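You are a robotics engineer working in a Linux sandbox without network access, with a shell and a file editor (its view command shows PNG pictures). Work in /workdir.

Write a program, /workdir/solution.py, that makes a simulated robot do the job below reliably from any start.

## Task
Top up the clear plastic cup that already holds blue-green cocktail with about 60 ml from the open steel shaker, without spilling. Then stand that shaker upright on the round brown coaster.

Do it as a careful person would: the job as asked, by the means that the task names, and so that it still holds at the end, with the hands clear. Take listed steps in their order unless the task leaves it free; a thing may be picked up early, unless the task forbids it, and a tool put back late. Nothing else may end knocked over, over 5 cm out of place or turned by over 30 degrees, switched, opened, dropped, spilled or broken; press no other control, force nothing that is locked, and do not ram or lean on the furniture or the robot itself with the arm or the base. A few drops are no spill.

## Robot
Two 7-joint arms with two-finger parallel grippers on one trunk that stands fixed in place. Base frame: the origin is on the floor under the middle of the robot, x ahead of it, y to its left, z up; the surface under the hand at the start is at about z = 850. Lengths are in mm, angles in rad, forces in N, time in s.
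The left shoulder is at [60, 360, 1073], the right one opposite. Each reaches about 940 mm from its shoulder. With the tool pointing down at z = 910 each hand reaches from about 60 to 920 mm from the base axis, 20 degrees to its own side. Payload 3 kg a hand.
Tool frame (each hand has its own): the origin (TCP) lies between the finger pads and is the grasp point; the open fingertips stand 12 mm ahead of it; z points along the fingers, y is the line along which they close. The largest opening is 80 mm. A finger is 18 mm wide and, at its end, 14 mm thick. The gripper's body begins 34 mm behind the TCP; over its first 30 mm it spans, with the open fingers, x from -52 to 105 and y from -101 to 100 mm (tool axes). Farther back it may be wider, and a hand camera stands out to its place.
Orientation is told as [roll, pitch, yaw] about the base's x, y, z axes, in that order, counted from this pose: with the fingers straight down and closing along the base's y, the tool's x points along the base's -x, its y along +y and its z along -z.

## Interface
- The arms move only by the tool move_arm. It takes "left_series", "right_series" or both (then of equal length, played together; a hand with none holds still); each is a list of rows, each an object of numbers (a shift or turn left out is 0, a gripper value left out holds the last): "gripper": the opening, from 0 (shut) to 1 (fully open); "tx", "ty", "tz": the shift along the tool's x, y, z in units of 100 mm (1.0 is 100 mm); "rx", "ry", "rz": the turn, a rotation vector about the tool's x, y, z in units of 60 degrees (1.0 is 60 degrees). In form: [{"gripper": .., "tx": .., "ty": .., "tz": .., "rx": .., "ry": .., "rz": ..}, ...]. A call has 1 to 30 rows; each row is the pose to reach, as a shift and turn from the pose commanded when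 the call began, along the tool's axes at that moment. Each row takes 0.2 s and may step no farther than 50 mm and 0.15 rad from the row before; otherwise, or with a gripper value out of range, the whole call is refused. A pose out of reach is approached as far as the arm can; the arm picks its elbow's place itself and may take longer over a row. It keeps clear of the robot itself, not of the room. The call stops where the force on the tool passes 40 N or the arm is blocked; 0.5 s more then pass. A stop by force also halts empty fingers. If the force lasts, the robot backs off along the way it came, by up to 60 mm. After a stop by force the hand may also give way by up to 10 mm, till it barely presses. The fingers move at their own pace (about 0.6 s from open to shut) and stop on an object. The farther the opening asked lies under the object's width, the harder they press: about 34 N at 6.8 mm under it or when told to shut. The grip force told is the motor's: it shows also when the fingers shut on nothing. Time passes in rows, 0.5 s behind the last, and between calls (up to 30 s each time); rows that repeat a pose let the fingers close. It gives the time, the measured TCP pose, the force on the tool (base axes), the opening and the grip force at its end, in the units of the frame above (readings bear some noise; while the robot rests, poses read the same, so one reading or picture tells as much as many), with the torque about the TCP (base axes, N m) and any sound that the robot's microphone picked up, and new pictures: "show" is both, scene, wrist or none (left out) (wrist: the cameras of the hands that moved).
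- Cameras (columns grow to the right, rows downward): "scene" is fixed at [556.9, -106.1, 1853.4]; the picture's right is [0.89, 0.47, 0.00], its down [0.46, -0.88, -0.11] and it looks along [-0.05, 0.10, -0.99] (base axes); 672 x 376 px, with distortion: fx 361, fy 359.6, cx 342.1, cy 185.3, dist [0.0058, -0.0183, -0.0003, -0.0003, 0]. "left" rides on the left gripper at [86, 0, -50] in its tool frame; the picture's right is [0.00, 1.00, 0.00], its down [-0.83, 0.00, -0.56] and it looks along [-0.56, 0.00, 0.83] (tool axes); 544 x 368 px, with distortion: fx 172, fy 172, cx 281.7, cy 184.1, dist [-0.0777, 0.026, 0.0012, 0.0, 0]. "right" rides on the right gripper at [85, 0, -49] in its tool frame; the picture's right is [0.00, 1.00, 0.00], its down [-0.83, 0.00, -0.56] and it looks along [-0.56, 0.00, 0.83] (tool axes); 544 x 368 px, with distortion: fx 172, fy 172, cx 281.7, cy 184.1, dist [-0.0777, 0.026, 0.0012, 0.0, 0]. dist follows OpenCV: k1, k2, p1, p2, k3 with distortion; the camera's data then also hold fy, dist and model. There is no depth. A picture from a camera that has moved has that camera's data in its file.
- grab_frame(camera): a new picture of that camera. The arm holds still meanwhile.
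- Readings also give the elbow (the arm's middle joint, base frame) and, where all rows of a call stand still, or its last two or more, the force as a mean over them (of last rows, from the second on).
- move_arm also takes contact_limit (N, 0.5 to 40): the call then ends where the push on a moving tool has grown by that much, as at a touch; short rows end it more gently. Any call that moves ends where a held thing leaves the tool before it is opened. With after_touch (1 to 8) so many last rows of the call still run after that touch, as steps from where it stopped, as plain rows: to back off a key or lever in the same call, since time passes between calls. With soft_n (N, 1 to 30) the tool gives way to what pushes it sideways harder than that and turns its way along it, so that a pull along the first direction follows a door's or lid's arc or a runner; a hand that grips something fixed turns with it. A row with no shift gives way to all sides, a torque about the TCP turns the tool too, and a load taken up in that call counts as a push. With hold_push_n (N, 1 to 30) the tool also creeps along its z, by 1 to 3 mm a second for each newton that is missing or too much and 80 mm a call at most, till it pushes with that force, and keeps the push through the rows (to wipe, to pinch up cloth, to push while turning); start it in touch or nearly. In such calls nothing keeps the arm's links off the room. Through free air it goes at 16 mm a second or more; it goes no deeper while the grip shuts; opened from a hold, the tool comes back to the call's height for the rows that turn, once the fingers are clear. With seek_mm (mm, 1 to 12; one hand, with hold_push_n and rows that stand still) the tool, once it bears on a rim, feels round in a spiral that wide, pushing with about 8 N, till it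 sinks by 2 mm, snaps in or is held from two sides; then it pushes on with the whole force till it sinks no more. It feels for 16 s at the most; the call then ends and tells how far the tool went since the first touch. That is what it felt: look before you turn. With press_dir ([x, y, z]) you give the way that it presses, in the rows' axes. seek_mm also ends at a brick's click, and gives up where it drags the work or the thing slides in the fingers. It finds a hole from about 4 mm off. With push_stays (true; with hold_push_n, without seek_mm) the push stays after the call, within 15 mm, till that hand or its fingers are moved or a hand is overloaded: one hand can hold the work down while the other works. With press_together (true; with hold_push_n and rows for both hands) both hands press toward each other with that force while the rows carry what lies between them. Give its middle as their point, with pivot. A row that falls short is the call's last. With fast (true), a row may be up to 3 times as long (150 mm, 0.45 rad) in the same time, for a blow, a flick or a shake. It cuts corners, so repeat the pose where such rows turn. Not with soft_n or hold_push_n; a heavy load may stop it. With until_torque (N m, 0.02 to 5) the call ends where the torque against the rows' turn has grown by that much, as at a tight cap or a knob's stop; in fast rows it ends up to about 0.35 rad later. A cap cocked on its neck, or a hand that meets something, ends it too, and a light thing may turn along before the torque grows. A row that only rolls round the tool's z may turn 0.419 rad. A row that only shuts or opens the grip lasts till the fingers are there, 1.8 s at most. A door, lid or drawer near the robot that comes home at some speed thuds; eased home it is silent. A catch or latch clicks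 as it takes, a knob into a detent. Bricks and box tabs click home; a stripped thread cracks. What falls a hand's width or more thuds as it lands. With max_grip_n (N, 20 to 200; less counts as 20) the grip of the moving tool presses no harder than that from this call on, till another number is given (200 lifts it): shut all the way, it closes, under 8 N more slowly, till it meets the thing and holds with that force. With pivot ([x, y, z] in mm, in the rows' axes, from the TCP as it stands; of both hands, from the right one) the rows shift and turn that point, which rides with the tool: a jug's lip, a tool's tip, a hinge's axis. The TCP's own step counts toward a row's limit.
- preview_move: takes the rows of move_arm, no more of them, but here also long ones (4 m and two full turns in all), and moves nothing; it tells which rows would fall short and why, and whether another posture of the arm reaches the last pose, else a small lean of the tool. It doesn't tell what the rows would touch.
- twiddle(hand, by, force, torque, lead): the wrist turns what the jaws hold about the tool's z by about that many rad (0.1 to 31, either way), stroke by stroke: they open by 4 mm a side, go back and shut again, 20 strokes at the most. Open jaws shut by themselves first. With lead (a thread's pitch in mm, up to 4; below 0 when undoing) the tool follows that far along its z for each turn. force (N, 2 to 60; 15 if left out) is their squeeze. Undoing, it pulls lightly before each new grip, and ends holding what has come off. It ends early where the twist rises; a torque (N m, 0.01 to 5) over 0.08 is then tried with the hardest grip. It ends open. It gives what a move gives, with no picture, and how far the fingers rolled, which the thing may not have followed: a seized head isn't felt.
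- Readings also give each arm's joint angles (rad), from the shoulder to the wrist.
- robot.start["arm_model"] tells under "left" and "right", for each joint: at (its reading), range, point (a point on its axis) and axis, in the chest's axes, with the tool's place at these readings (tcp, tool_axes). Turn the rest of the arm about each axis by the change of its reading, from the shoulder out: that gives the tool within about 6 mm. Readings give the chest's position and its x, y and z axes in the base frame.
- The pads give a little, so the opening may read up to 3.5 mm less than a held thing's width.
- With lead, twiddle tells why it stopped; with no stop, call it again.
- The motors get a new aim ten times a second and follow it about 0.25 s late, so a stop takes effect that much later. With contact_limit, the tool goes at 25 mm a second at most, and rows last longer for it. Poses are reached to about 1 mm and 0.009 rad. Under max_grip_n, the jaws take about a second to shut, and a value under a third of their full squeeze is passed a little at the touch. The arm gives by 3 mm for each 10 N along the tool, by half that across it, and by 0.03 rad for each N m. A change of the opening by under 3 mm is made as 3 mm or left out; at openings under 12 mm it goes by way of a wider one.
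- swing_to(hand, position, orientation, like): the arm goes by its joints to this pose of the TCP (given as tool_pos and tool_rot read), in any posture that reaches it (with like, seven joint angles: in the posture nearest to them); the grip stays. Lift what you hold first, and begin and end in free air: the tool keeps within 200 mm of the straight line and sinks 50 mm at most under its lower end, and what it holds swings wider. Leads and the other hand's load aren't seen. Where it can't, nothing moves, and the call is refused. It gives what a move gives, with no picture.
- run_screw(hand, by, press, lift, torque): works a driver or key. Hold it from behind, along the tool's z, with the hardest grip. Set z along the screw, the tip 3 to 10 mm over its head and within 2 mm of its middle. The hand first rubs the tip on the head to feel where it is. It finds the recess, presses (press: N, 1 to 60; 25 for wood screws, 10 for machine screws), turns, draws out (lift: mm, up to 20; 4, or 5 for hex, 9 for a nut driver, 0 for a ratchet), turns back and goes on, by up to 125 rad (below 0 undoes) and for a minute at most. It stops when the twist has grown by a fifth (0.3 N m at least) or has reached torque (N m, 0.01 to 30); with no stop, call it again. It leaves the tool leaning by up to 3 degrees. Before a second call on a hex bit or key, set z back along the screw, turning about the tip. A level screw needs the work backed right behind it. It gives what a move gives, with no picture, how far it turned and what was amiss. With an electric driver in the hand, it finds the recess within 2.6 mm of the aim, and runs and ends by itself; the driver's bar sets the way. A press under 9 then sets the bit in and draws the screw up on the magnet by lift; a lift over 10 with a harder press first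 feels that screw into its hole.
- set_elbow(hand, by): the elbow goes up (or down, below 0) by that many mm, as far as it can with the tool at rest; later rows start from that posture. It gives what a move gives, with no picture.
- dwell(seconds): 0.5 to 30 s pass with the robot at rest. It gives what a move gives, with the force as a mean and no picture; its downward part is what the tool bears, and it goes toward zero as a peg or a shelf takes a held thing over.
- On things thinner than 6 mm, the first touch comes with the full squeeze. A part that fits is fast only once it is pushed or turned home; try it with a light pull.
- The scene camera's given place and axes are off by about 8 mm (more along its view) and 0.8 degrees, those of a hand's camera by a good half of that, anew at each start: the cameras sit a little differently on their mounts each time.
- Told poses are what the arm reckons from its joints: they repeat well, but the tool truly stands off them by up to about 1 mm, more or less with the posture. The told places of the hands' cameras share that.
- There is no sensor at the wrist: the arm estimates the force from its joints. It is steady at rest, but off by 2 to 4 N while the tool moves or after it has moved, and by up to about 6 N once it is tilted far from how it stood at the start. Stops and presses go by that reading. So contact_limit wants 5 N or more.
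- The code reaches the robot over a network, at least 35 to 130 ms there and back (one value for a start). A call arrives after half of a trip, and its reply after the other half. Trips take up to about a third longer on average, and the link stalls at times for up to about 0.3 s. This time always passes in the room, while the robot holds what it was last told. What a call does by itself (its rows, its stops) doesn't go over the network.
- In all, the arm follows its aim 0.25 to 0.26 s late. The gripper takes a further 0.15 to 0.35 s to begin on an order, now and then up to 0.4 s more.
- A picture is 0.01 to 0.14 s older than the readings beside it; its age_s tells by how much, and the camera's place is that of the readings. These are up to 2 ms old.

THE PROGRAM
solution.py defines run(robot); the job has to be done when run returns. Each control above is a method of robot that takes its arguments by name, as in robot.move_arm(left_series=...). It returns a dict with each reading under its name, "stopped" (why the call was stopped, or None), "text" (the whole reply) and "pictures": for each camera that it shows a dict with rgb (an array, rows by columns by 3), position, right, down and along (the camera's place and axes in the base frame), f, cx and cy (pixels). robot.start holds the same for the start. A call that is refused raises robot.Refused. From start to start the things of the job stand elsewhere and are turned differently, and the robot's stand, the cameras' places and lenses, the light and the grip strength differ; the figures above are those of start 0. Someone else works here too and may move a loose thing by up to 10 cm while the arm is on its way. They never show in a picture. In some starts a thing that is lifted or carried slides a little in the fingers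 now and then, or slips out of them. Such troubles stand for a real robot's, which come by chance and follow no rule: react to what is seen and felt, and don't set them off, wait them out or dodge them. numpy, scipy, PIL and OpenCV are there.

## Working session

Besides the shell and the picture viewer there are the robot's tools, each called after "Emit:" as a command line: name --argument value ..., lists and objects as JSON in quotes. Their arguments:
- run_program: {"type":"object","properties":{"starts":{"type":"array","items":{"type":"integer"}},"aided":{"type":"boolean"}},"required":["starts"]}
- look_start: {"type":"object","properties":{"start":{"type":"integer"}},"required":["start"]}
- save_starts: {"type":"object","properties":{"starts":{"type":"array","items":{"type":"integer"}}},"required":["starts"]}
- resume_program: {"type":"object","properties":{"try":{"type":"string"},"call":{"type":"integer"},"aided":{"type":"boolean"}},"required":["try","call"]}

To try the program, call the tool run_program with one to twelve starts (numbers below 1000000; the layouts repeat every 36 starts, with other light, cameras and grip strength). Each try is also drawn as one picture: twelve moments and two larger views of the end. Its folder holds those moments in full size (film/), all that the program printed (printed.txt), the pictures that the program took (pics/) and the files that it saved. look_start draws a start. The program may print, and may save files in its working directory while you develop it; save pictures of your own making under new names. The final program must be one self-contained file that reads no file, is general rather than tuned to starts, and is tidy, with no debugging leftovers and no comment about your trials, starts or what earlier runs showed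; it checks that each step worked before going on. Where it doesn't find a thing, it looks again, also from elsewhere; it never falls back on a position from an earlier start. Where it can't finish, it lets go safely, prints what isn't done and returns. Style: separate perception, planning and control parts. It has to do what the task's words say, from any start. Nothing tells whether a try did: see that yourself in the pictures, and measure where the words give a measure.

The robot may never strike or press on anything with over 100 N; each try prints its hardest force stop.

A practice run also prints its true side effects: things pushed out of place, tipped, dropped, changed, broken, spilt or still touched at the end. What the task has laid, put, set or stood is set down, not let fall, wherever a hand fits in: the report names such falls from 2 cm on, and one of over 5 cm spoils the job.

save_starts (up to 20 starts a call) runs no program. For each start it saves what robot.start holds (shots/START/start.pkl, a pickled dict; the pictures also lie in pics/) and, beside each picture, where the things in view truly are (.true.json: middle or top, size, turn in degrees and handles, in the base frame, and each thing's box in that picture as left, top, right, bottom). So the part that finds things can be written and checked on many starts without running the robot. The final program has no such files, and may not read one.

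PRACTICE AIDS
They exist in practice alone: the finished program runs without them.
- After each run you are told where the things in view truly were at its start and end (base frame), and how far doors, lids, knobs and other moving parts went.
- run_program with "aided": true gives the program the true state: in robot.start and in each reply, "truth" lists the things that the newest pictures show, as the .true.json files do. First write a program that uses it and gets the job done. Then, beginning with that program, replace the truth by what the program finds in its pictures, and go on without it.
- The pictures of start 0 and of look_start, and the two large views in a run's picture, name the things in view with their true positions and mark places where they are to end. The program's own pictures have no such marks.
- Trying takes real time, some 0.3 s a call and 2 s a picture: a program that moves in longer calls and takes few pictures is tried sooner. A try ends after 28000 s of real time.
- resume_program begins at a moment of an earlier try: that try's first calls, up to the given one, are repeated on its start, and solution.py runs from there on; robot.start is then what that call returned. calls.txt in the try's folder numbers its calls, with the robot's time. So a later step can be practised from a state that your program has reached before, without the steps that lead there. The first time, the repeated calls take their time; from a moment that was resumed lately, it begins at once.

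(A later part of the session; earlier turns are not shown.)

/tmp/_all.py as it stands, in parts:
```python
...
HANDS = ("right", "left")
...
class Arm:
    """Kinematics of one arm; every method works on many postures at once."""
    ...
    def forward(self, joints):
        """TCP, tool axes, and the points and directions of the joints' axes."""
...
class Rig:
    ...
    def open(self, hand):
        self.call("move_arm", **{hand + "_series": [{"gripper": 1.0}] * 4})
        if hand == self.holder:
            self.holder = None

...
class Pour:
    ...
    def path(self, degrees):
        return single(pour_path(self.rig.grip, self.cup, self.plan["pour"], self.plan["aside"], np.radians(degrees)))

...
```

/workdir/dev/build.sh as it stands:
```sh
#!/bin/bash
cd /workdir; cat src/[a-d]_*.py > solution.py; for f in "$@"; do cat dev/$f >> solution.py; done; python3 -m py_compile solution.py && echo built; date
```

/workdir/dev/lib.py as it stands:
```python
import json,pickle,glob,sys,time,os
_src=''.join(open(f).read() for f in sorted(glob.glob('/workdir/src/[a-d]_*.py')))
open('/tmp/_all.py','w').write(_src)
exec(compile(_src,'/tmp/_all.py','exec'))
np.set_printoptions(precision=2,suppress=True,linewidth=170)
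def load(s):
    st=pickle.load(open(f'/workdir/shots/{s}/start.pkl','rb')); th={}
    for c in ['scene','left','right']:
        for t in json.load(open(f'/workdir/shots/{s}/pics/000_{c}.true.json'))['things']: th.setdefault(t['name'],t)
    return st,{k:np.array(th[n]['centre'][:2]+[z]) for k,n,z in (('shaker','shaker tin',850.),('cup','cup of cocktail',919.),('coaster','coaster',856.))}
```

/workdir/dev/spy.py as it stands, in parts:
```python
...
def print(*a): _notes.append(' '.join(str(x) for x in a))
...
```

Emit:
run_program --starts '[120,121,122,123,124,125,126,127,128,129,130,131]' --aided false

```text
start 120: the program ran to its end; ended at 112 s after 90 calls; force stops 0; side effects: none; picture: runs/019_start120/film.png
truly, at the start (base frame, mm): shaker tin middle [596.0, -134.0, 920.0], turned 149.0 degrees; cup of cocktail middle [656.0, -252.0, 882.0], turned -90.0 degrees; coaster middle [431.0, 164.0, 853.0], turned 86.0 degrees; fifth lane button middle [408.0, -310.0, 853.0], slid to -0.0 (shut 0.0, open 3.0); fifth lane carriage middle [634.0, -258.0, 843.0], slid to 600.0 (shut 0.0, open 674.0); third lane button middle [388.0, 292.0, 853.0], slid to -0.0 (shut 0.0, open 3.0); fourth lane button middle [384.0, -6.0, 853.0], slid to -0.0 (shut 0.0, open 3.0)
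truly, at the end (base frame, mm): shaker tin middle [431.0, 162.0, 926.0], turned 144.0 degrees; cup of cocktail middle [656.0, -252.0, 882.0], turned -90.0 degrees; coaster middle [431.0, 165.0, 853.0], turned 86.0 degrees; second lane button middle [424.0, 574.0, 853.0], slid to -0.0 (shut 0.0, open 3.0); sixth lane button middle [442.0, -605.0, 853.0], slid to -0.0 (shut 0.0, open 3.0); fifth lane button middle [408.0, -310.0, 853.0], slid to -0.0 (shut 0.0, open 3.0); third lane button middle [388.0, 292.0, 853.0], slid to -0.0 (shut 0.0, open 3.0)
truly, parts that move: fifth lane button slides from 0 (shut) to 3 (open) mm: -0 at the start, -0 to -0 on the way, -0 at the end; fifth lane carriage slides from 0 (shut) to 674 (open) mm: 600 at the start, 600 to 600 on the way, 600 at the end; third lane button slides from 0 (shut) to 3 (open) mm: -0 at the start, -0 to -0 on the way, -0 at the end; fourth lane button slides from 0 (shut) to 3 (open) mm: -0 at the start, -0 to -0 on the way, -0 at the end; sixth lane button slides from 0 (shut) to 3 (open) mm: -0 at the start, -0 to -0 on the way, -0 at the end; second lane button slides from 0 (shut) to 3 (open) mm: -0 at the start, -0 to -0 on the way, -0 at the end
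Poured about 59 ml.

start 121: the program ran to its end; ended at 117 s after 88 calls; force stops 0; side effects: none; picture: runs/019_start121/film.png
truly, at the start (base frame, mm): shaker tin middle [555.0, -147.0, 920.0], turned -118.0 degrees; cup of cocktail middle [706.0, -302.0, 882.0], turned -90.0 degrees; coaster middle [884.0, 161.0, 853.0], turned 83.0 degrees; fifth lane button middle [458.0, -360.0, 853.0], slid to -0.0 (shut 0.0, open 3.0); third lane button middle [438.0, 242.0, 853.0], slid to -0.0 (shut 0.0, open 3.0); fourth lane button middle [434.0, -56.0, 853.0], slid to -0.0 (shut 0.0, open 3.0); fifth lane carriage middle [684.0, -308.0, 843.0], slid to 600.0 (shut 0.0, open 674.0)
truly, at the end (base frame, mm): shaker tin middle [884.0, 161.0, 926.0], turned -124.0 degrees; cup of cocktail middle [706.0, -302.0, 882.0], turned -90.0 degrees; coaster middle [884.0, 161.0, 853.0], turned 83.0 degrees; second lane button middle [474.0, 524.0, 853.0], slid to -0.0 (shut 0.0, open 3.0); fifth lane button middle [458.0, -360.0, 853.0], slid to -0.0 (shut 0.0, open 3.0); sixth lane button middle [492.0, -655.0, 853.0], slid to -0.0 (shut 0.0, open 3.0); third lane button middle [438.0, 242.0, 853.0], slid to -0.0 (shut 0.0, open 3.0)
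truly, parts that move: fifth lane button slides from 0 (shut) to 3 (open) mm: -0 at the start, -0 to -0 on the way, -0 at the end; third lane button slides from 0 (shut) to 3 (open) mm: -0 at the start, -0 to -0 on the way, -0 at the end; fourth lane button slides from 0 (shut) to 3 (open) mm: -0 at the start, -0 to -0 on the way, -0 at the end; fifth lane carriage slides from 0 (shut) to 674 (open) mm: 600 at the start, 600 to 600 on the way, 600 at the end; sixth lane button slides from 0 (shut) to 3 (open) mm: -0 at the start, -0 to -0 on the way, -0 at the end; second lane button slides from 0 (shut) to 3 (open) mm: -0 at the start, -0 to -0 on the way, -0 at the end; fourth lane carriage slides from 0 (shut) to 685 (open) mm: 0 at the start, 0 to 0 on the way, 0 at the end; third lane carriage slides from 0 (shut) to 671 (open) mm: 0 at the start, 0 to 0 on the way, 0 at the end
Poured about 60 ml.

start 122: the program ran to its end; ended at 124 s after 92 calls; force stops 0; side effects: none; picture: runs/019_start122/film.png
truly, at the start (base frame, mm): shaker tin middle [452.0, -148.0, 920.0], turned -155.0 degrees; cup of cocktail middle [706.0, -252.0, 882.0], turned -90.0 degrees; coaster middle [738.0, 174.0, 853.0], turned 168.0 degrees; third lane button middle [438.0, 292.0, 853.0], slid to -0.0 (shut 0.0, open 3.0); fifth lane button middle [458.0, -310.0, 853.0], slid to -0.0 (shut 0.0, open 3.0); fourth lane button middle [434.0, -6.0, 853.0], slid to -0.0 (shut 0.0, open 3.0); fifth lane carriage middle [684.0, -258.0, 843.0], slid to 600.0 (shut 0.0, open 674.0)
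truly, at the end (base frame, mm): shaker tin middle [738.0, 172.0, 926.0], turned -156.0 degrees; cup of cocktail middle [706.0, -252.0, 882.0], turned -90.0 degrees; coaster middle [740.0, 174.0, 853.0], turned 168.0 degrees; sixth lane button middle [492.0, -605.0, 853.0], slid to -0.0 (shut 0.0, open 3.0); fifth lane button middle [458.0, -310.0, 853.0], slid to -0.0 (shut 0.0, open 3.0); third lane button middle [438.0, 292.0, 853.0], slid to -0.0 (shut 0.0, open 3.0)
truly, parts that move: third lane button slides from 0 (shut) to 3 (open) mm: -0 at the start, -0 to -0 on the way, -0 at the end; fifth lane button slides from 0 (shut) to 3 (open) mm: -0 at the start, -0 to -0 on the way, -0 at the end; fourth lane button slides from 0 (shut) to 3 (open) mm: -0 at the start, -0 to -0 on the way, -0 at the end; fifth lane carriage slides from 0 (shut) to 674 (open) mm: 600 at the start, 600 to 600 on the way, 600 at the end; sixth lane button slides from 0 (shut) to 3 (open) mm: -0 at the start, -0 to -0 on the way, -0 at the end; second lane button slides from 0 (shut) to 3 (open) mm: -0 at the start, -0 to -0 on the way, -0 at the end
Setback: the shaker slid down in the fingers (left hand).
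Poured about 60 ml.

start 123: the program ran to its end; ended at 118 s after 86 calls; force stops 0; side effects: none; picture: runs/019_start123/film.png
truly, at the start (base frame, mm): shaker tin middle [559.0, -122.0, 920.0], turned -177.0 degrees; cup of cocktail middle [706.0, -252.0, 882.0], turned -90.0 degrees; coaster middle [534.0, 146.0, 853.0], turned -146.0 degrees; fifth lane button middle [458.0, -310.0, 853.0], slid to -0.0 (shut 0.0, open 3.0); fifth lane carriage middle [684.0, -258.0, 843.0], slid to 600.0 (shut 0.0, open 674.0); fourth lane button middle [434.0, -6.0, 853.0], slid to -0.0 (shut 0.0, open 3.0); sixth lane button middle [492.0, -605.0, 853.0], slid to -0.0 (shut 0.0, open 3.0); third lane button middle [438.0, 292.0, 853.0], slid to -0.0 (shut 0.0, open 3.0)
truly, at the end (base frame, mm): shaker tin middle [533.0, 146.0, 926.0], turned -177.0 degrees; cup of cocktail middle [706.0, -252.0, 882.0], turned -90.0 degrees; coaster middle [534.0, 146.0, 853.0], turned -146.0 degrees; second lane button middle [474.0, 574.0, 853.0], slid to -0.0 (shut 0.0, open 3.0); sixth lane button middle [492.0, -605.0, 853.0], slid to -0.0 (shut 0.0, open 3.0); fifth lane button middle [458.0, -310.0, 853.0], slid to -0.0 (shut 0.0, open 3.0); third lane button middle [438.0, 292.0, 853.0], slid to -0.0 (shut 0.0, open 3.0)
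truly, parts that move: fifth lane button slides from 0 (shut) to 3 (open) mm: -0 at the start, -0 to -0 on the way, -0 at the end; fifth lane carriage slides from 0 (shut) to 674 (open) mm: 600 at the start, 600 to 600 on the way, 600 at the end; fourth lane button slides from 0 (shut) to 3 (open) mm: -0 at the start, -0 to -0 on the way, -0 at the end; sixth lane button slides from 0 (shut) to 3 (open) mm: -0 at the start, -0 to -0 on the way, -0 at the end; third lane button slides from 0 (shut) to 3 (open) mm: -0 at the start, -0 to -0 on the way, -0 at the end; second lane button slides from 0 (shut) to 3 (open) mm: -0 at the start, -0 to -0 on the way, -0 at the end
Poured about 61 ml.

start 124: the program ran to its end; ended at 115 s after 86 calls; force stops 0; side effects: none; picture: runs/019_start124/film.png
truly, at the start (base frame, mm): shaker tin middle [494.0, -215.0, 920.0], turned -74.0 degrees; cup of cocktail middle [706.0, -252.0, 882.0], turned -90.0 degrees; coaster middle [737.0, 129.0, 853.0], turned -99.0 degrees; fifth lane carriage middle [684.0, -258.0, 843.0], slid to 600.0 (shut 0.0, open 674.0); third lane button middle [438.0, 292.0, 853.0], slid to -0.0 (shut 0.0, open 3.0); fifth lane button middle [458.0, -310.0, 853.0], slid to -0.0 (shut 0.0, open 3.0); fourth lane button middle [434.0, -6.0, 853.0], slid to -0.0 (shut 0.0, open 3.0)
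truly, at the end (base frame, mm): shaker tin middle [737.0, 131.0, 926.0], turned -40.0 degrees; cup of cocktail middle [706.0, -252.0, 882.0], turned -90.0 degrees; coaster middle [737.0, 129.0, 853.0], turned -99.0 degrees; second lane button middle [474.0, 574.0, 853.0], slid to -0.0 (shut 0.0, open 3.0); sixth lane button middle [492.0, -605.0, 853.0], slid to -0.0 (shut 0.0, open 3.0); fifth lane button middle [458.0, -310.0, 853.0], slid to -0.0 (shut 0.0, open 3.0); third lane button middle [438.0, 292.0, 853.0], slid to -0.0 (shut 0.0, open 3.0)
truly, parts that move: fifth lane carriage slides from 0 (shut) to 674 (open) mm: 600 at the start, 600 to 600 on the way, 600 at the end; third lane button slides from 0 (shut) to 3 (open) mm: -0 at the start, -0 to -0 on the way, -0 at the end; fifth lane button slides from 0 (shut) to 3 (open) mm: -0 at the start, -0 to -0 on the way, -0 at the end; fourth lane button slides from 0 (shut) to 3 (open) mm: -0 at the start, -0 to -0 on the way, -0 at the end; sixth lane button slides from 0 (shut) to 3 (open) mm: -0 at the start, -0 to -0 on the way, -0 at the end; second lane button slides from 0 (shut) to 3 (open) mm: -0 at the start, -0 to -0 on the way, -0 at the end
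Poured about 60 ml.

start 125: the program ran to its end; ended at 122 s after 94 calls; force stops 0; side effects: none; picture: runs/019_start125/film.png
truly, at the start (base frame, mm): shaker tin middle [645.0, -93.0, 920.0], turned -76.0 degrees; cup of cocktail middle [656.0, -202.0, 882.0], turned -90.0 degrees; coaster middle [935.0, 239.0, 853.0], turned -135.0 degrees; third lane button middle [388.0, 342.0, 853.0], slid to -0.0 (shut 0.0, open 3.0); fourth lane button middle [384.0, 44.0, 853.0], slid to -0.0 (shut 0.0, open 3.0); fifth lane carriage middle [634.0, -208.0, 843.0], slid to 600.0 (shut 0.0, open 674.0); fifth lane button middle [408.0, -260.0, 853.0], slid to -0.0 (shut 0.0, open 3.0)
truly, at the end (base frame, mm): shaker tin middle [938.0, 238.0, 926.0], turned -58.0 degrees; cup of cocktail middle [656.0, -202.0, 882.0], turned -90.0 degrees; coaster middle [935.0, 239.0, 853.0], turned -135.0 degrees; sixth lane button middle [442.0, -555.0, 853.0], slid to -0.0 (shut 0.0, open 3.0); third lane button middle [388.0, 342.0, 853.0], slid to -0.0 (shut 0.0, open 3.0); fifth lane button middle [408.0, -260.0, 853.0], slid to -0.0 (shut 0.0, open 3.0)
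truly, parts that move: third lane button slides from 0 (shut) to 3 (open) mm: -0 at the start, -0 to -0 on the way, -0 at the end; fourth lane button slides from 0 (shut) to 3 (open) mm: -0 at the start, -0 to -0 on the way, -0 at the end; fifth lane carriage slides from 0 (shut) to 674 (open) mm: 600 at the start, 600 to 600 on the way, 600 at the end; fifth lane button slides from 0 (shut) to 3 (open) mm: -0 at the start, -0 to -0 on the way, -0 at the end; sixth lane button slides from 0 (shut) to 3 (open) mm: -0 at the start, -0 to -0 on the way, -0 at the end; second lane button slides from 0 (shut) to 3 (open) mm: -0 at the start, -0 to -0 on the way, -0 at the end; fourth lane carriage slides from 0 (shut) to 685 (open) mm: 0 at the start, 0 to 0 on the way, 0 at the end; third lane carriage slides from 0 (shut) to 671 (open) mm: 0 at the start, 0 to 0 on the way, 0 at the end
Setback: the shaker slid down in the fingers (left hand).
Poured about 63 ml.

start 126: the program ran to its end; ended at 121 s after 91 calls; force stops 0; side effects: none; picture: runs/019_start126/film.png
truly, at the start (base frame, mm): shaker tin middle [378.0, -34.0, 920.0], turned 27.0 degrees; cup of cocktail middle [656.0, -202.0, 882.0], turned -90.0 degrees; coaster middle [439.0, 463.0, 853.0], turned 101.0 degrees; fifth lane carriage middle [634.0, -208.0, 843.0], slid to 600.0 (shut 0.0, open 674.0); third lane button middle [388.0, 342.0, 853.0], slid to -0.0 (shut 0.0, open 3.0); fifth lane button middle [408.0, -260.0, 853.0], slid to -0.0 (shut 0.0, open 3.0); second lane button middle [424.0, 624.0, 853.0], slid to -0.0 (shut 0.0, open 3.0); fourth lane button middle [384.0, 44.0, 853.0], slid to -0.0 (shut 0.0, open 3.0)
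truly, at the end (base frame, mm): shaker tin middle [440.0, 465.0, 926.0], turned 44.0 degrees; cup of cocktail middle [656.0, -202.0, 882.0], turned -90.0 degrees; coaster middle [439.0, 463.0, 853.0], turned 101.0 degrees; sixth lane button middle [442.0, -555.0, 853.0], slid to -0.0 (shut 0.0, open 3.0); third lane button middle [388.0, 342.0, 853.0], slid to -0.0 (shut 0.0, open 3.0); fifth lane button middle [408.0, -260.0, 853.0], slid to -0.0 (shut 0.0, open 3.0)
truly, parts that move: fifth lane carriage slides from 0 (shut) to 674 (open) mm: 600 at the start, 600 to 600 on the way, 600 at the end; third lane button slides from 0 (shut) to 3 (open) mm: -0 at the start, -0 to -0 on the way, -0 at the end; fifth lane button slides from 0 (shut) to 3 (open) mm: -0 at the start, -0 to -0 on the way, -0 at the end; second lane button slides from 0 (shut) to 3 (open) mm: -0 at the start, -0 to -0 on the way, -0 at the end; fourth lane button slides from 0 (shut) to 3 (open) mm: -0 at the start, -0 to -0 on the way, -0 at the end; sixth lane button slides from 0 (shut) to 3 (open) mm: -0 at the start, -0 to -0 on the way, -0 at the end
Poured about 61 ml.

start 127: the program ran to its end; ended at 122 s after 88 calls; force stops 0; side effects: none; picture: runs/019_start127/film.png
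truly, at the start (base frame, mm): shaker tin middle [675.0, -146.0, 920.0], turned 135.0 degrees; cup of cocktail middle [706.0, -302.0, 882.0], turned -90.0 degrees; coaster middle [789.0, 102.0, 853.0], turned 4.0 degrees; third lane button middle [438.0, 242.0, 853.0], slid to -0.0 (shut 0.0, open 3.0); fourth lane button middle [434.0, -56.0, 853.0], slid to -0.0 (shut 0.0, open 3.0); fifth lane button middle [458.0, -360.0, 853.0], slid to -0.0 (shut 0.0, open 3.0)
truly, at the end (base frame, mm): shaker tin middle [789.0, 99.0, 926.0], turned 131.0 degrees; cup of cocktail middle [706.0, -302.0, 882.0], turned -90.0 degrees; coaster middle [789.0, 102.0, 853.0], turned 4.0 degrees; second lane button middle [474.0, 524.0, 853.0], slid to -0.0 (shut 0.0, open 3.0); fifth lane button middle [458.0, -360.0, 853.0], slid to -0.0 (shut 0.0, open 3.0); sixth lane button middle [492.0, -655.0, 853.0], slid to -0.0 (shut 0.0, open 3.0); third lane button middle [438.0, 242.0, 853.0], slid to -0.0 (shut 0.0, open 3.0)
truly, parts that move: third lane button slides from 0 (shut) to 3 (open) mm: -0 at the start, -0 to -0 on the way, -0 at the end; fourth lane button slides from 0 (shut) to 3 (open) mm: -0 at the start, -0 to -0 on the way, -0 at the end; fifth lane button slides from 0 (shut) to 3 (open) mm: -0 at the start, -0 to -0 on the way, -0 at the end; sixth lane button slides from 0 (shut) to 3 (open) mm: -0 at the start, -0 to -0 on the way, -0 at the end; second lane button slides from 0 (shut) to 3 (open) mm: -0 at the start, -0 to -0 on the way, -0 at the end; fifth lane carriage slides from 0 (shut) to 674 (open) mm: 600 at the start, 600 to 600 on the way, 600 at the end
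Poured about 61 ml.

start 128: the program ran to its end; ended at 117 s after 90 calls; force stops 0; side effects: none; picture: runs/019_start128/film.png
truly, at the start (base frame, mm): shaker tin middle [809.0, -150.0, 920.0], turned -4.0 degrees; cup of cocktail middle [756.0, -302.0, 882.0], turned -90.0 degrees; coaster middle [796.0, 126.0, 853.0], turned -12.0 degrees; fifth lane button middle [508.0, -360.0, 853.0], slid to -0.0 (shut 0.0, open 3.0); third lane button middle [488.0, 242.0, 853.0], slid to -0.0 (shut 0.0, open 3.0); fourth lane button middle [484.0, -56.0, 853.0], slid to -0.0 (shut 0.0, open 3.0); fifth lane carriage middle [734.0, -308.0, 843.0], slid to 600.0 (shut 0.0, open 674.0)
truly, at the end (base frame, mm): shaker tin middle [797.0, 126.0, 926.0], turned -37.0 degrees; cup of cocktail middle [756.0, -302.0, 882.0], turned -90.0 degrees; coaster middle [796.0, 124.0, 853.0], turned -12.0 degrees; second lane button middle [524.0, 524.0, 853.0], slid to -0.0 (shut 0.0, open 3.0); fifth lane button middle [508.0, -360.0, 853.0], slid to -0.0 (shut 0.0, open 3.0); sixth lane button middle [542.0, -655.0, 853.0], slid to -0.0 (shut 0.0, open 3.0); third lane button middle [488.0, 242.0, 853.0], slid to -0.0 (shut 0.0, open 3.0)
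truly, parts that move: fifth lane button slides from 0 (shut) to 3 (open) mm: -0 at the start, -0 to -0 on the way, -0 at the end; third lane button slides from 0 (shut) to 3 (open) mm: -0 at the start, -0 to -0 on the way, -0 at the end; fourth lane button slides from 0 (shut) to 3 (open) mm: -0 at the start, -0 to -0 on the way, -0 at the end; fifth lane carriage slides from 0 (shut) to 674 (open) mm: 600 at the start, 600 to 600 on the way, 600 at the end; sixth lane button slides from 0 (shut) to 3 (open) mm: -0 at the start, -0 to -0 on the way, -0 at the end; second lane button slides from 0 (shut) to 3 (open) mm: -0 at the start, -0 to -0 on the way, -0 at the end
Poured about 61 ml.

start 129: the program ran to its end; ended at 129 s after 100 calls; force stops 0; side effects: none; picture: runs/019_start129/film.png
truly, at the start (base frame, mm): shaker tin middle [668.0, -163.0, 920.0], turned -8.0 degrees; cup of cocktail middle [706.0, -302.0, 882.0], turned -90.0 degrees; coaster middle [591.0, 77.0, 853.0], turned 33.0 degrees; fifth lane button middle [458.0, -360.0, 853.0], slid to -0.0 (shut 0.0, open 3.0); fifth lane carriage middle [684.0, -308.0, 843.0], slid to 600.0 (shut 0.0, open 674.0); third lane button middle [438.0, 242.0, 853.0], slid to -0.0 (shut 0.0, open 3.0); fourth lane button middle [434.0, -56.0, 853.0], slid to -0.0 (shut 0.0, open 3.0); sixth lane button middle [492.0, -655.0, 853.0], slid to -0.0 (shut 0.0, open 3.0)
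truly, at the end (base frame, mm): shaker tin middle [594.0, 68.0, 926.0], turned 1.0 degrees; cup of cocktail middle [706.0, -302.0, 882.0], turned -90.0 degrees; coaster middle [591.0, 78.0, 853.0], turned 33.0 degrees; second lane button middle [474.0, 524.0, 853.0], slid to -0.0 (shut 0.0, open 3.0); fifth lane button middle [458.0, -360.0, 853.0], slid to -0.0 (shut 0.0, open 3.0); sixth lane button middle [492.0, -655.0, 853.0], slid to -0.0 (shut 0.0, open 3.0); third lane button middle [438.0, 242.0, 853.0], slid to -0.0 (shut 0.0, open 3.0)
truly, parts that move: fifth lane button slides from 0 (shut) to 3 (open) mm: -0 at the start, -0 to -0 on the way, -0 at the end; fifth lane carriage slides from 0 (shut) to 674 (open) mm: 600 at the start, 600 to 600 on the way, 600 at the end; third lane button slides from 0 (shut) to 3 (open) mm: -0 at the start, -0 to -0 on the way, -0 at the end; fourth lane button slides from 0 (shut) to 3 (open) mm: -0 at the start, -0 to -0 on the way, -0 at the end; sixth lane button slides from 0 (shut) to 3 (open) mm: -0 at the start, -0 to -0 on the way, -0 at the end; second lane button slides from 0 (shut) to 3 (open) mm: -0 at the start, -0 to -0 on the way, -0 at the end
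Setback: the shaker slid down in the fingers (left hand).
Poured about 63 ml.

start 130: the program ran to its end; ended at 118 s after 88 calls; force stops 0; side effects: none; picture: runs/019_start130/film.png
truly, at the start (base frame, mm): shaker tin middle [551.0, -142.0, 920.0], turned 174.0 degrees; cup of cocktail middle [706.0, -302.0, 882.0], turned -90.0 degrees; coaster middle [602.0, 63.0, 853.0], turned 62.0 degrees; fifth lane button middle [458.0, -360.0, 853.0], slid to -0.0 (shut 0.0, open 3.0); third lane button middle [438.0, 242.0, 853.0], slid to -0.0 (shut 0.0, open 3.0); fifth lane carriage middle [684.0, -308.0, 843.0], slid to 600.0 (shut 0.0, open 674.0); fourth lane button middle [434.0, -56.0, 853.0], slid to -0.0 (shut 0.0, open 3.0)
truly, at the end (base frame, mm): shaker tin middle [602.0, 64.0, 926.0], turned 171.0 degrees; cup of cocktail middle [706.0, -302.0, 882.0], turned -90.0 degrees; coaster middle [602.0, 63.0, 853.0], turned 62.0 degrees; second lane button middle [474.0, 524.0, 853.0], slid to -0.0 (shut 0.0, open 3.0); fifth lane button middle [458.0, -360.0, 853.0], slid to -0.0 (shut 0.0, open 3.0); sixth lane button middle [492.0, -655.0, 853.0], slid to -0.0 (shut 0.0, open 3.0); third lane button middle [438.0, 242.0, 853.0], slid to -0.0 (shut 0.0, open 3.0)
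truly, parts that move: fifth lane button slides from 0 (shut) to 3 (open) mm: -0 at the start, -0 to -0 on the way, -0 at the end; third lane button slides from 0 (shut) to 3 (open) mm: -0 at the start, -0 to -0 on the way, -0 at the end; fifth lane carriage slides from 0 (shut) to 674 (open) mm: 600 at the start, 600 to 600 on the way, 600 at the end; fourth lane button slides from 0 (shut) to 3 (open) mm: -0 at the start, -0 to -0 on the way, -0 at the end; sixth lane button slides from 0 (shut) to 3 (open) mm: -0 at the start, -0 to -0 on the way, -0 at the end; second lane button slides from 0 (shut) to 3 (open) mm: -0 at the start, -0 to -0 on the way, -0 at the end
Poured about 59 ml.

start 131: the program ran to its end; ended at 170 s after 122 calls; force stops 0; side effects: none; picture: runs/019_start131/film.png
truly, at the start (base frame, mm): shaker tin middle [805.0, -101.0, 920.0], turned 160.0 degrees; cup of cocktail middle [706.0, -252.0, 882.0], turned -90.0 degrees; coaster middle [948.0, 188.0, 853.0], turned -174.0 degrees; third lane button middle [438.0, 292.0, 853.0], slid to -0.0 (shut 0.0, open 3.0); fourth lane button middle [434.0, -6.0, 853.0], slid to -0.0 (shut 0.0, open 3.0); fifth lane button middle [458.0, -310.0, 853.0], slid to -0.0 (shut 0.0, open 3.0); fifth lane carriage middle [684.0, -258.0, 843.0], slid to 600.0 (shut 0.0, open 674.0)
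truly, at the end (base frame, mm): shaker tin middle [952.0, 187.0, 926.0], turned 163.0 degrees; cup of cocktail middle [706.0, -252.0, 882.0], turned -90.0 degrees; coaster middle [948.0, 186.0, 853.0], turned -175.0 degrees; second lane button middle [474.0, 574.0, 853.0], slid to -0.0 (shut 0.0, open 3.0); sixth lane button middle [492.0, -605.0, 853.0], slid to -0.0 (shut 0.0, open 3.0); fifth lane button middle [458.0, -310.0, 853.0], slid to -0.0 (shut 0.0, open 3.0); third lane button middle [438.0, 292.0, 853.0], slid to -0.0 (shut 0.0, open 3.0)
truly, parts that move: third lane button slides from 0 (shut) to 3 (open) mm: -0 at the start, -0 to -0 on the way, -0 at the end; fourth lane button slides from 0 (shut) to 3 (open) mm: -0 at the start, -0 to -0 on the way, -0 at the end; fifth lane button slides from 0 (shut) to 3 (open) mm: -0 at the start, -0 to -0 on the way, -0 at the end; fifth lane carriage slides from 0 (shut) to 674 (open) mm: 600 at the start, 600 to 600 on the way, 600 at the end; sixth lane button slides from 0 (shut) to 3 (open) mm: -0 at the start, -0 to -0 on the way, -0 at the end; second lane button slides from 0 (shut) to 3 (open) mm: -0 at the start, -0 to -0 on the way, -0 at the end; fourth lane carriage slides from 0 (shut) to 685 (open) mm: 0 at the start, 0 to 0 on the way, 0 at the end; third lane carriage slides from 0 (shut) to 671 (open) mm: 0 at the start, 0 to 0 on the way, 0 at the end
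Setback: the shaker slid down in the fingers (left hand).
Setback: the arm fell short (left hand).
Poured about 62 ml.
```

View /workdir/runs/019_start131/film.png

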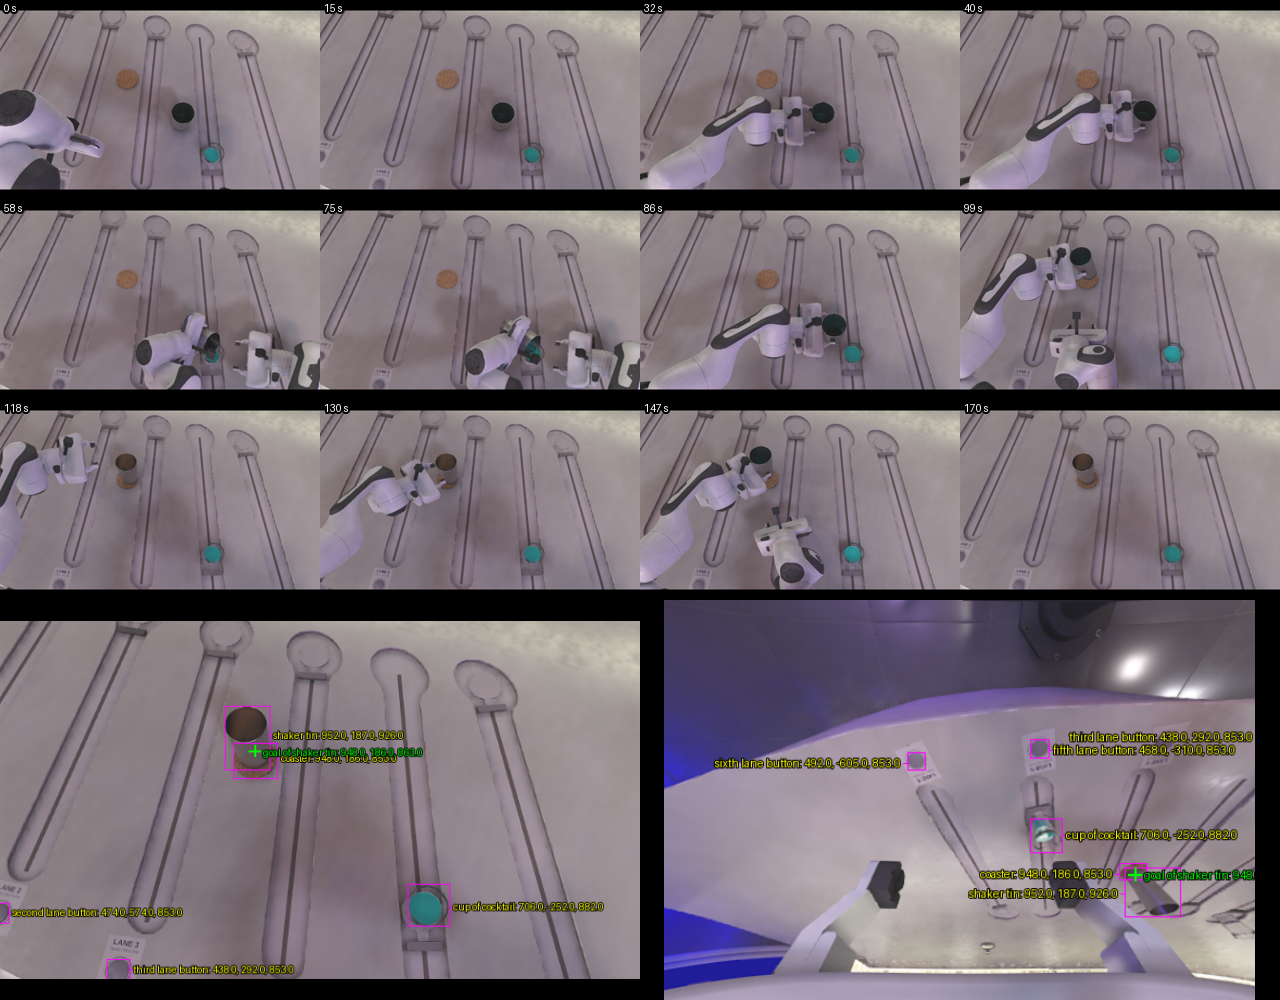

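View /workdir/runs/019_start129/film.png

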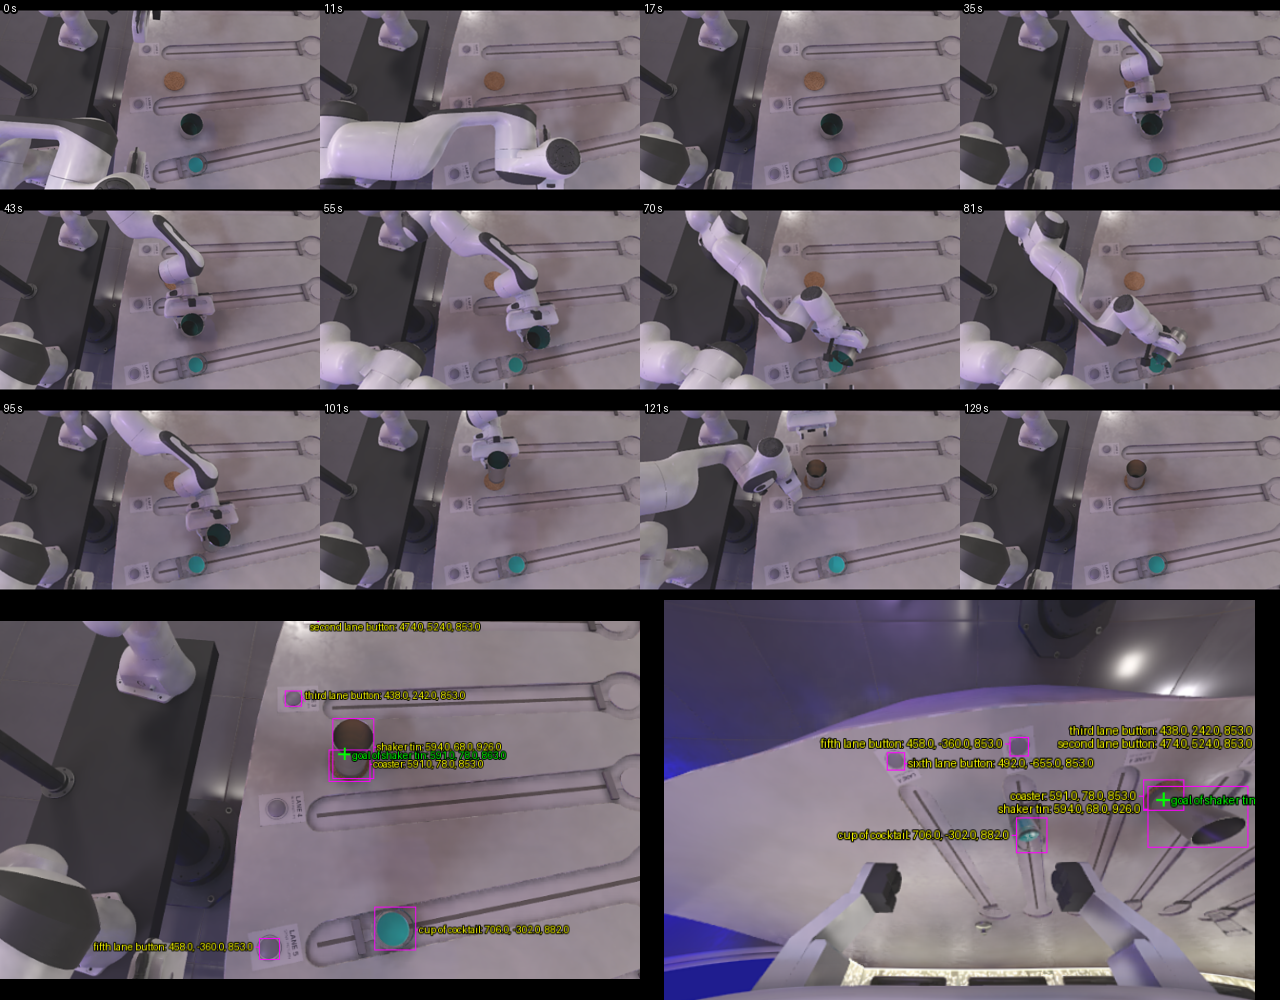

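```bash
cd /workdir && tail -60 runs/019_start131/calls.txt | tr '\n' ';'; echo; tail -34 runs/019_start129/calls.txt | tr '\n' ';'; ls runs/019_start129/pics | grep png | tr '\n' ' '
```

```text
63 71.5 s grab_frame;64 72.4 s move_arm;65 72.5 s grab_frame;66 73.5 s move_arm;67 73.6 s grab_frame;68 75.2 s move_arm;69 76.4 s dwell;70 76.5 s grab_frame;71 80.8 s move_arm;72 80.9 s grab_frame;73 83.1 s move_arm;74 86.2 s swing_to;75 86.2 s grab_frame;76 86.3 s grab_frame;77 87.6 s move_arm;78 92.6 s move_arm;79 93.4 s move_arm;80 96.8 s swing_to;81 98.7 s move_arm;82 98.8 s grab_frame;83 98.9 s grab_frame;84 101.2 s move_arm;85 104.6 s move_arm;86 106.0 s move_arm;87 109.6 s move_arm;88 111.8 s move_arm;89 114.9 s swing_to;90 117.9 s move_arm;91 121.6 s swing_to;92 121.7 s grab_frame;93 121.8 s grab_frame;94 121.9 s grab_frame;95 126.9 s swing_to;96 127.7 s move_arm;97 127.8 s grab_frame;98 130.1 s move_arm;99 130.2 s grab_frame;100 132.0 s move_arm;101 134.6 s move_arm;102 136.2 s move_arm;103 136.2 s grab_frame;104 136.4 s grab_frame;105 138.5 s move_arm;106 139.3 s move_arm;107 140.1 s move_arm;108 144.8 s swing_to;109 146.7 s move_arm;110 146.8 s grab_frame;111 146.9 s grab_frame;112 149.1 s move_arm;113 152.5 s move_arm;114 154.1 s move_arm;115 154.9 s move_arm;116 157.1 s move_arm;117 159.9 s move_arm;118 160.0 s grab_frame;119 160.1 s grab_frame;120 162.6 s move_arm;121 166.6 s swing_to;122 170.4 s swing_to;
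67 79.1 s grab_frame;68 80.0 s move_arm;69 80.1 s grab_frame;70 81.0 s move_arm;71 81.1 s grab_frame;72 82.1 s move_arm;73 82.2 s grab_frame;74 84.0 s move_arm;75 85.3 s dwell;76 85.5 s grab_frame;77 89.8 s move_arm;78 89.9 s grab_frame;79 92.3 s move_arm;80 95.4 s swing_to;81 95.5 s grab_frame;82 95.6 s grab_frame;83 97.0 s move_arm;84 101.4 s move_arm;85 102.2 s move_arm;86 104.8 s swing_to;87 106.6 s move_arm;88 106.7 s grab_frame;89 106.8 s grab_frame;90 109.0 s move_arm;91 112.5 s move_arm;92 113.9 s move_arm;93 115.9 s move_arm;94 118.2 s move_arm;95 121.0 s move_arm;96 121.1 s grab_frame;97 121.3 s grab_frame;98 123.9 s move_arm;99 125.7 s swing_to;100 129.1 s swing_to;000_left.png 000_right.png 000_scene.png 003_scene.png 004_right.png 005_left.png 009_right.png 013_scene.png 014_scene.png 018_left.png 020_left.png 025_scene.png 027_scene.png 035_right.png 037_right.png 040_right.png 042_right.png 044_right.png 046_right.png 049_right.png 051_right.png 053_right.png 055_right.png 057_right.png 060_right.png 062_right.png 064_right.png 066_right.png 068_right.png 071_right.png 073_right.png 075_right.png 077_right.png 079_right.png 082_right.png 084_right.png 087_right.png 090_right.png 094_scene.png 095_right.png 102_right.png 103_scene.png 112_left.png 113_right.png 
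```

```bash
cd /workdir && cp solution.py dev/solution_019.py && cat > solution.py <<'E'
import pickle
def run(robot):
    pickle.dump([robot.start],open('dump.pkl','wb'))
    print(robot.start['text'])
E
```

```text
(no output)
```

Emit:
resume_program --try "019_start131" --call 88 --aided true

```text
start 131: the program ran to its end; ended at 110 s after 0 calls; force stops 0; side effects: none; picture: runs/020_start131/film.png
truly, at the start (base frame, mm): shaker tin middle [805.0, -101.0, 920.0], turned 160.0 degrees; cup of cocktail middle [706.0, -252.0, 882.0], turned -90.0 degrees; coaster middle [948.0, 188.0, 853.0], turned -174.0 degrees; third lane button middle [438.0, 292.0, 853.0], slid to -0.0 (shut 0.0, open 3.0); fourth lane button middle [434.0, -6.0, 853.0], slid to -0.0 (shut 0.0, open 3.0); fifth lane button middle [458.0, -310.0, 853.0], slid to -0.0 (shut 0.0, open 3.0); fifth lane carriage middle [684.0, -258.0, 843.0], slid to 600.0 (shut 0.0, open 674.0)
truly, at the end (base frame, mm): shaker tin middle [956.0, 175.0, 926.0], turned 168.0 degrees; cup of cocktail middle [706.0, -252.0, 882.0], turned -90.0 degrees; coaster middle [948.0, 187.0, 853.0], turned -174.0 degrees; fourth lane button middle [434.0, -6.0, 853.0], slid to -0.0 (shut 0.0, open 3.0); fourth lane carriage middle [1258.0, 133.0, 843.0], slid to 0.0 (shut 0.0, open 685.0); third lane button middle [438.0, 292.0, 853.0], slid to -0.0 (shut 0.0, open 3.0); third lane carriage middle [1263.0, 377.0, 843.0], slid to 0.0 (shut 0.0, open 671.0); fifth lane carriage middle [684.0, -258.0, 843.0], slid to 600.0 (shut 0.0, open 674.0)
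truly, parts that move: third lane button slides from 0 (shut) to 3 (open) mm: -0 at the start, -0 to -0 on the way, -0 at the end; fourth lane button slides from 0 (shut) to 3 (open) mm: -0 at the start, -0 to -0 on the way, -0 at the end; fifth lane button slides from 0 (shut) to 3 (open) mm: -0 at the start, -0 to -0 on the way, -0 at the end; fifth lane carriage slides from 0 (shut) to 674 (open) mm: 600 at the start, 600 to 600 on the way, 600 at the end; sixth lane button slides from 0 (shut) to 3 (open) mm: -0 at the start, -0 to -0 on the way, -0 at the end; second lane button slides from 0 (shut) to 3 (open) mm: -0 at the start, -0 to -0 on the way, -0 at the end; fourth lane carriage slides from 0 (shut) to 685 (open) mm: 0 at the start, 0 to 0 on the way, 0 at the end; third lane carriage slides from 0 (shut) to 671 (open) mm: 0 at the start, 0 to 0 on the way, 0 at the end
time: 110.0
left_tool_pos: [944.6, 193.0, 927.8]
left_tool_rot: [-0.106, 1.478, 1.977]
left_force: [0.3, 2.1, 0.5]
left_ft_torque: [0.0, -0.04, -0.41]
left_finger_gap: 80.1
left_finger_force: 0.0
left_joint angles: [0.105, 1.485, -0.267, 0.422, 1.925, 1.065, 1.243]
left_elbow: [382.2, 348.0, 1021.1]
right_tool_pos: [661.4, 104.1, 1054.6]
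right_tool_rot: [0.01, 0.871, -2.859]
right_force: [0.0, 1.8, -0.1]
right_ft_torque: [-0.19, 0.17, -0.2]
right_finger_gap: 80.1
right_finger_force: 0.2
right_joint angles: [0.145, 0.506, 0.593, 1.719, -1.433, 0.492, -1.691]
right_elbow: [264.0, -284.1, 1316.1]
right joints allow a turn about the tool's z of: [3.665, -1.92]
chest position: [0.1, -0.1, 1073.1]
chest axes: [[1.0, 0.0, 0.0], [0.0, 1.0, 0.0], [0.0, 0.0, 1.0]]
```

Emit:
resume_program --try "019_start131" --call 87 --aided true

```text
start 131: the program ran to its end; ended at 108 s after 0 calls; force stops 0; side effects: none; picture: runs/021_start131/film.png
truly, at the start (base frame, mm): shaker tin middle [805.0, -101.0, 920.0], turned 160.0 degrees; cup of cocktail middle [706.0, -252.0, 882.0], turned -90.0 degrees; coaster middle [948.0, 188.0, 853.0], turned -174.0 degrees; third lane button middle [438.0, 292.0, 853.0], slid to -0.0 (shut 0.0, open 3.0); fourth lane button middle [434.0, -6.0, 853.0], slid to -0.0 (shut 0.0, open 3.0); fifth lane button middle [458.0, -310.0, 853.0], slid to -0.0 (shut 0.0, open 3.0); fifth lane carriage middle [684.0, -258.0, 843.0], slid to 600.0 (shut 0.0, open 674.0)
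truly, at the end (base frame, mm): shaker tin middle [956.0, 175.0, 926.0], turned 168.0 degrees; cup of cocktail middle [706.0, -252.0, 882.0], turned -90.0 degrees; coaster middle [948.0, 187.0, 853.0], turned -174.0 degrees; fourth lane button middle [434.0, -6.0, 853.0], slid to -0.0 (shut 0.0, open 3.0); third lane button middle [438.0, 292.0, 853.0], slid to -0.0 (shut 0.0, open 3.0); fourth lane carriage middle [1258.0, 133.0, 843.0], slid to 0.0 (shut 0.0, open 685.0); third lane carriage middle [1263.0, 377.0, 843.0], slid to 0.0 (shut 0.0, open 671.0); fifth lane carriage middle [684.0, -258.0, 843.0], slid to 600.0 (shut 0.0, open 674.0)
truly, parts that move: third lane button slides from 0 (shut) to 3 (open) mm: -0 at the start, -0 to -0 on the way, -0 at the end; fourth lane button slides from 0 (shut) to 3 (open) mm: -0 at the start, -0 to -0 on the way, -0 at the end; fifth lane button slides from 0 (shut) to 3 (open) mm: -0 at the start, -0 to -0 on the way, -0 at the end; fifth lane carriage slides from 0 (shut) to 674 (open) mm: 600 at the start, 600 to 600 on the way, 600 at the end; sixth lane button slides from 0 (shut) to 3 (open) mm: -0 at the start, -0 to -0 on the way, -0 at the end; second lane button slides from 0 (shut) to 3 (open) mm: -0 at the start, -0 to -0 on the way, -0 at the end; fourth lane carriage slides from 0 (shut) to 685 (open) mm: 0 at the start, 0 to 0 on the way, 0 at the end; third lane carriage slides from 0 (shut) to 671 (open) mm: 0 at the start, 0 to 0 on the way, 0 at the end
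time: 107.8
left_tool_pos: [944.7, 192.8, 927.8]
left_tool_rot: [-0.108, 1.477, 1.976]
left_force: [0.1, 1.4, 0.5]
left_ft_torque: [0.04, 0.07, -0.35]
left_finger_gap: 80.1
left_finger_force: 0.0
left_joint angles: [0.103, 1.491, -0.265, 0.414, 1.922, 1.063, 1.248]
left_elbow: [382.2, 348.0, 1019.1]
left hand out of reach, approached as far as the arm can: row 5 (row 5: joint 5 at its end (1 is at the shoulder); short by 6.0 mm and 0.0 rad)
right_tool_pos: [699.5, 113.2, 943.9]
right_tool_rot: [0.0, 0.871, -2.867]
right_force: [-0.1, 1.6, 0.8]
right_ft_torque: [-0.15, 0.07, -0.08]
right_finger_gap: 80.1
right_finger_force: 0.2
right_joint angles: [0.223, 0.778, 0.504, 1.538, -1.681, 0.468, -1.522]
right_elbow: [318.0, -261.1, 1247.1]
left joints allow a turn about the tool's z of: [4.887, -0.873]
chest position: [0.1, -0.2, 1073.1]
chest axes: [[1.0, -0.0001, 0.0], [0.0001, 1.0, 0.0], [0.0, 0.0, 1.0]]
```

```bash
cd /workdir && dev/build.sh; cmp solution.py dev/solution_019.py
```

```text
built
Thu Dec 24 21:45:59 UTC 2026
```

```bash
cd /workdir && cat dev/fake.py && python3 - <<'E'
import sys; sys.path.insert(0,'dev')
from lib import *
st,T=load(0)
for h in HANDS:
    a=Arm(st,h); J=np.tile(a.zero,(300,1)); J[:,3]=np.linspace(a.low[3],a.high[3],300)
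    p=a.forward(J)[2]; d=np.linalg.norm(p[:,4]-p[:,1],axis=1); print(h,J[d.argmax(),3],d.max(),[ (x,round(d.max()-np.interp(x,J[:,3],d),1)) for x in (.41,.6,.7,.8,.9,1.,1.1)], np.linalg.norm(p[0,5]-p[0,4]))
E
```

```text
# kinematic stand-in for the robot, to test the planning and the flow offline with given places
from lib import *
class Refused(Exception): pass
class Fake:
    Refused=Refused
    def __init__(s,st):
        s.start=st; s.s=dict(st); s.arms={h:Arm(st,h) for h in HANDS}; s.s['pictures']={}
    def setq(s,h,q):
        p,R=s.arms[h].forward(q[None])[:2]; s.s[h+'_joint angles']=q; s.s[h+'_tool_pos']=p[0]; s.s[h+'_tool_rot']=angles_from_axes(R[0]); return dict(s.s)
    def swing_to(s,hand,position,orientation,like): return s.setq(hand,np.array(like))
    def grab_frame(s,camera): return dict(s.s,pictures={camera:s.start['pictures'][camera]})
    def move_arm(s,**kw):
        for h in HANDS:
            if h+'_series' in kw:
                q=np.array(s.s[h+'_joint angles'])[None]; p,R=[a[0] for a in s.arms[h].forward(q)[:2]]; prev=np.zeros(6)
                assert len(kw[h+'_series'])<=30
                for r in kw[h+'_series']:
                    v=np.array([r.get(k,0) for k in ('tx','ty','tz','rx','ry','rz')])*np.repeat([100,np.pi/3],3)
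                    assert np.linalg.norm(v[:3]-prev[:3])<50 and np.linalg.norm(v[3:]-prev[3:])<.15; prev=v
                    q=s.arms[h].pursue(q,(p+R@v[:3])[None],(R@turn(v[3:]))[None],4)[0]
                    if 'gripper' in r: s.s[h+'_finger_gap']=79.9 if r['gripper'] else 75.
                    s.s['time']+=.2
                s.setq(h,q[0])
        return dict(s.s)
right 0.46756130434782606 719.3326917475696 [(0.41, np.float64(0.3)), (0.6, np.float64(1.6)), (0.7, np.float64(4.8)), (0.8, np.float64(9.9)), (0.9, np.float64(16.7)), (1.0, np.float64(25.2)), (1.1, np.float64(35.4))] 0.0
left 0.46756130434782606 719.3696754093032 [(0.41, np.float64(0.3)), (0.6, np.float64(1.6)), (0.7, np.float64(4.8)), (0.8, np.float64(9.9)), (0.9, np.float64(16.7)), (1.0, np.float64(25.2)), (1.1, np.float64(35.4))] 0.0
```

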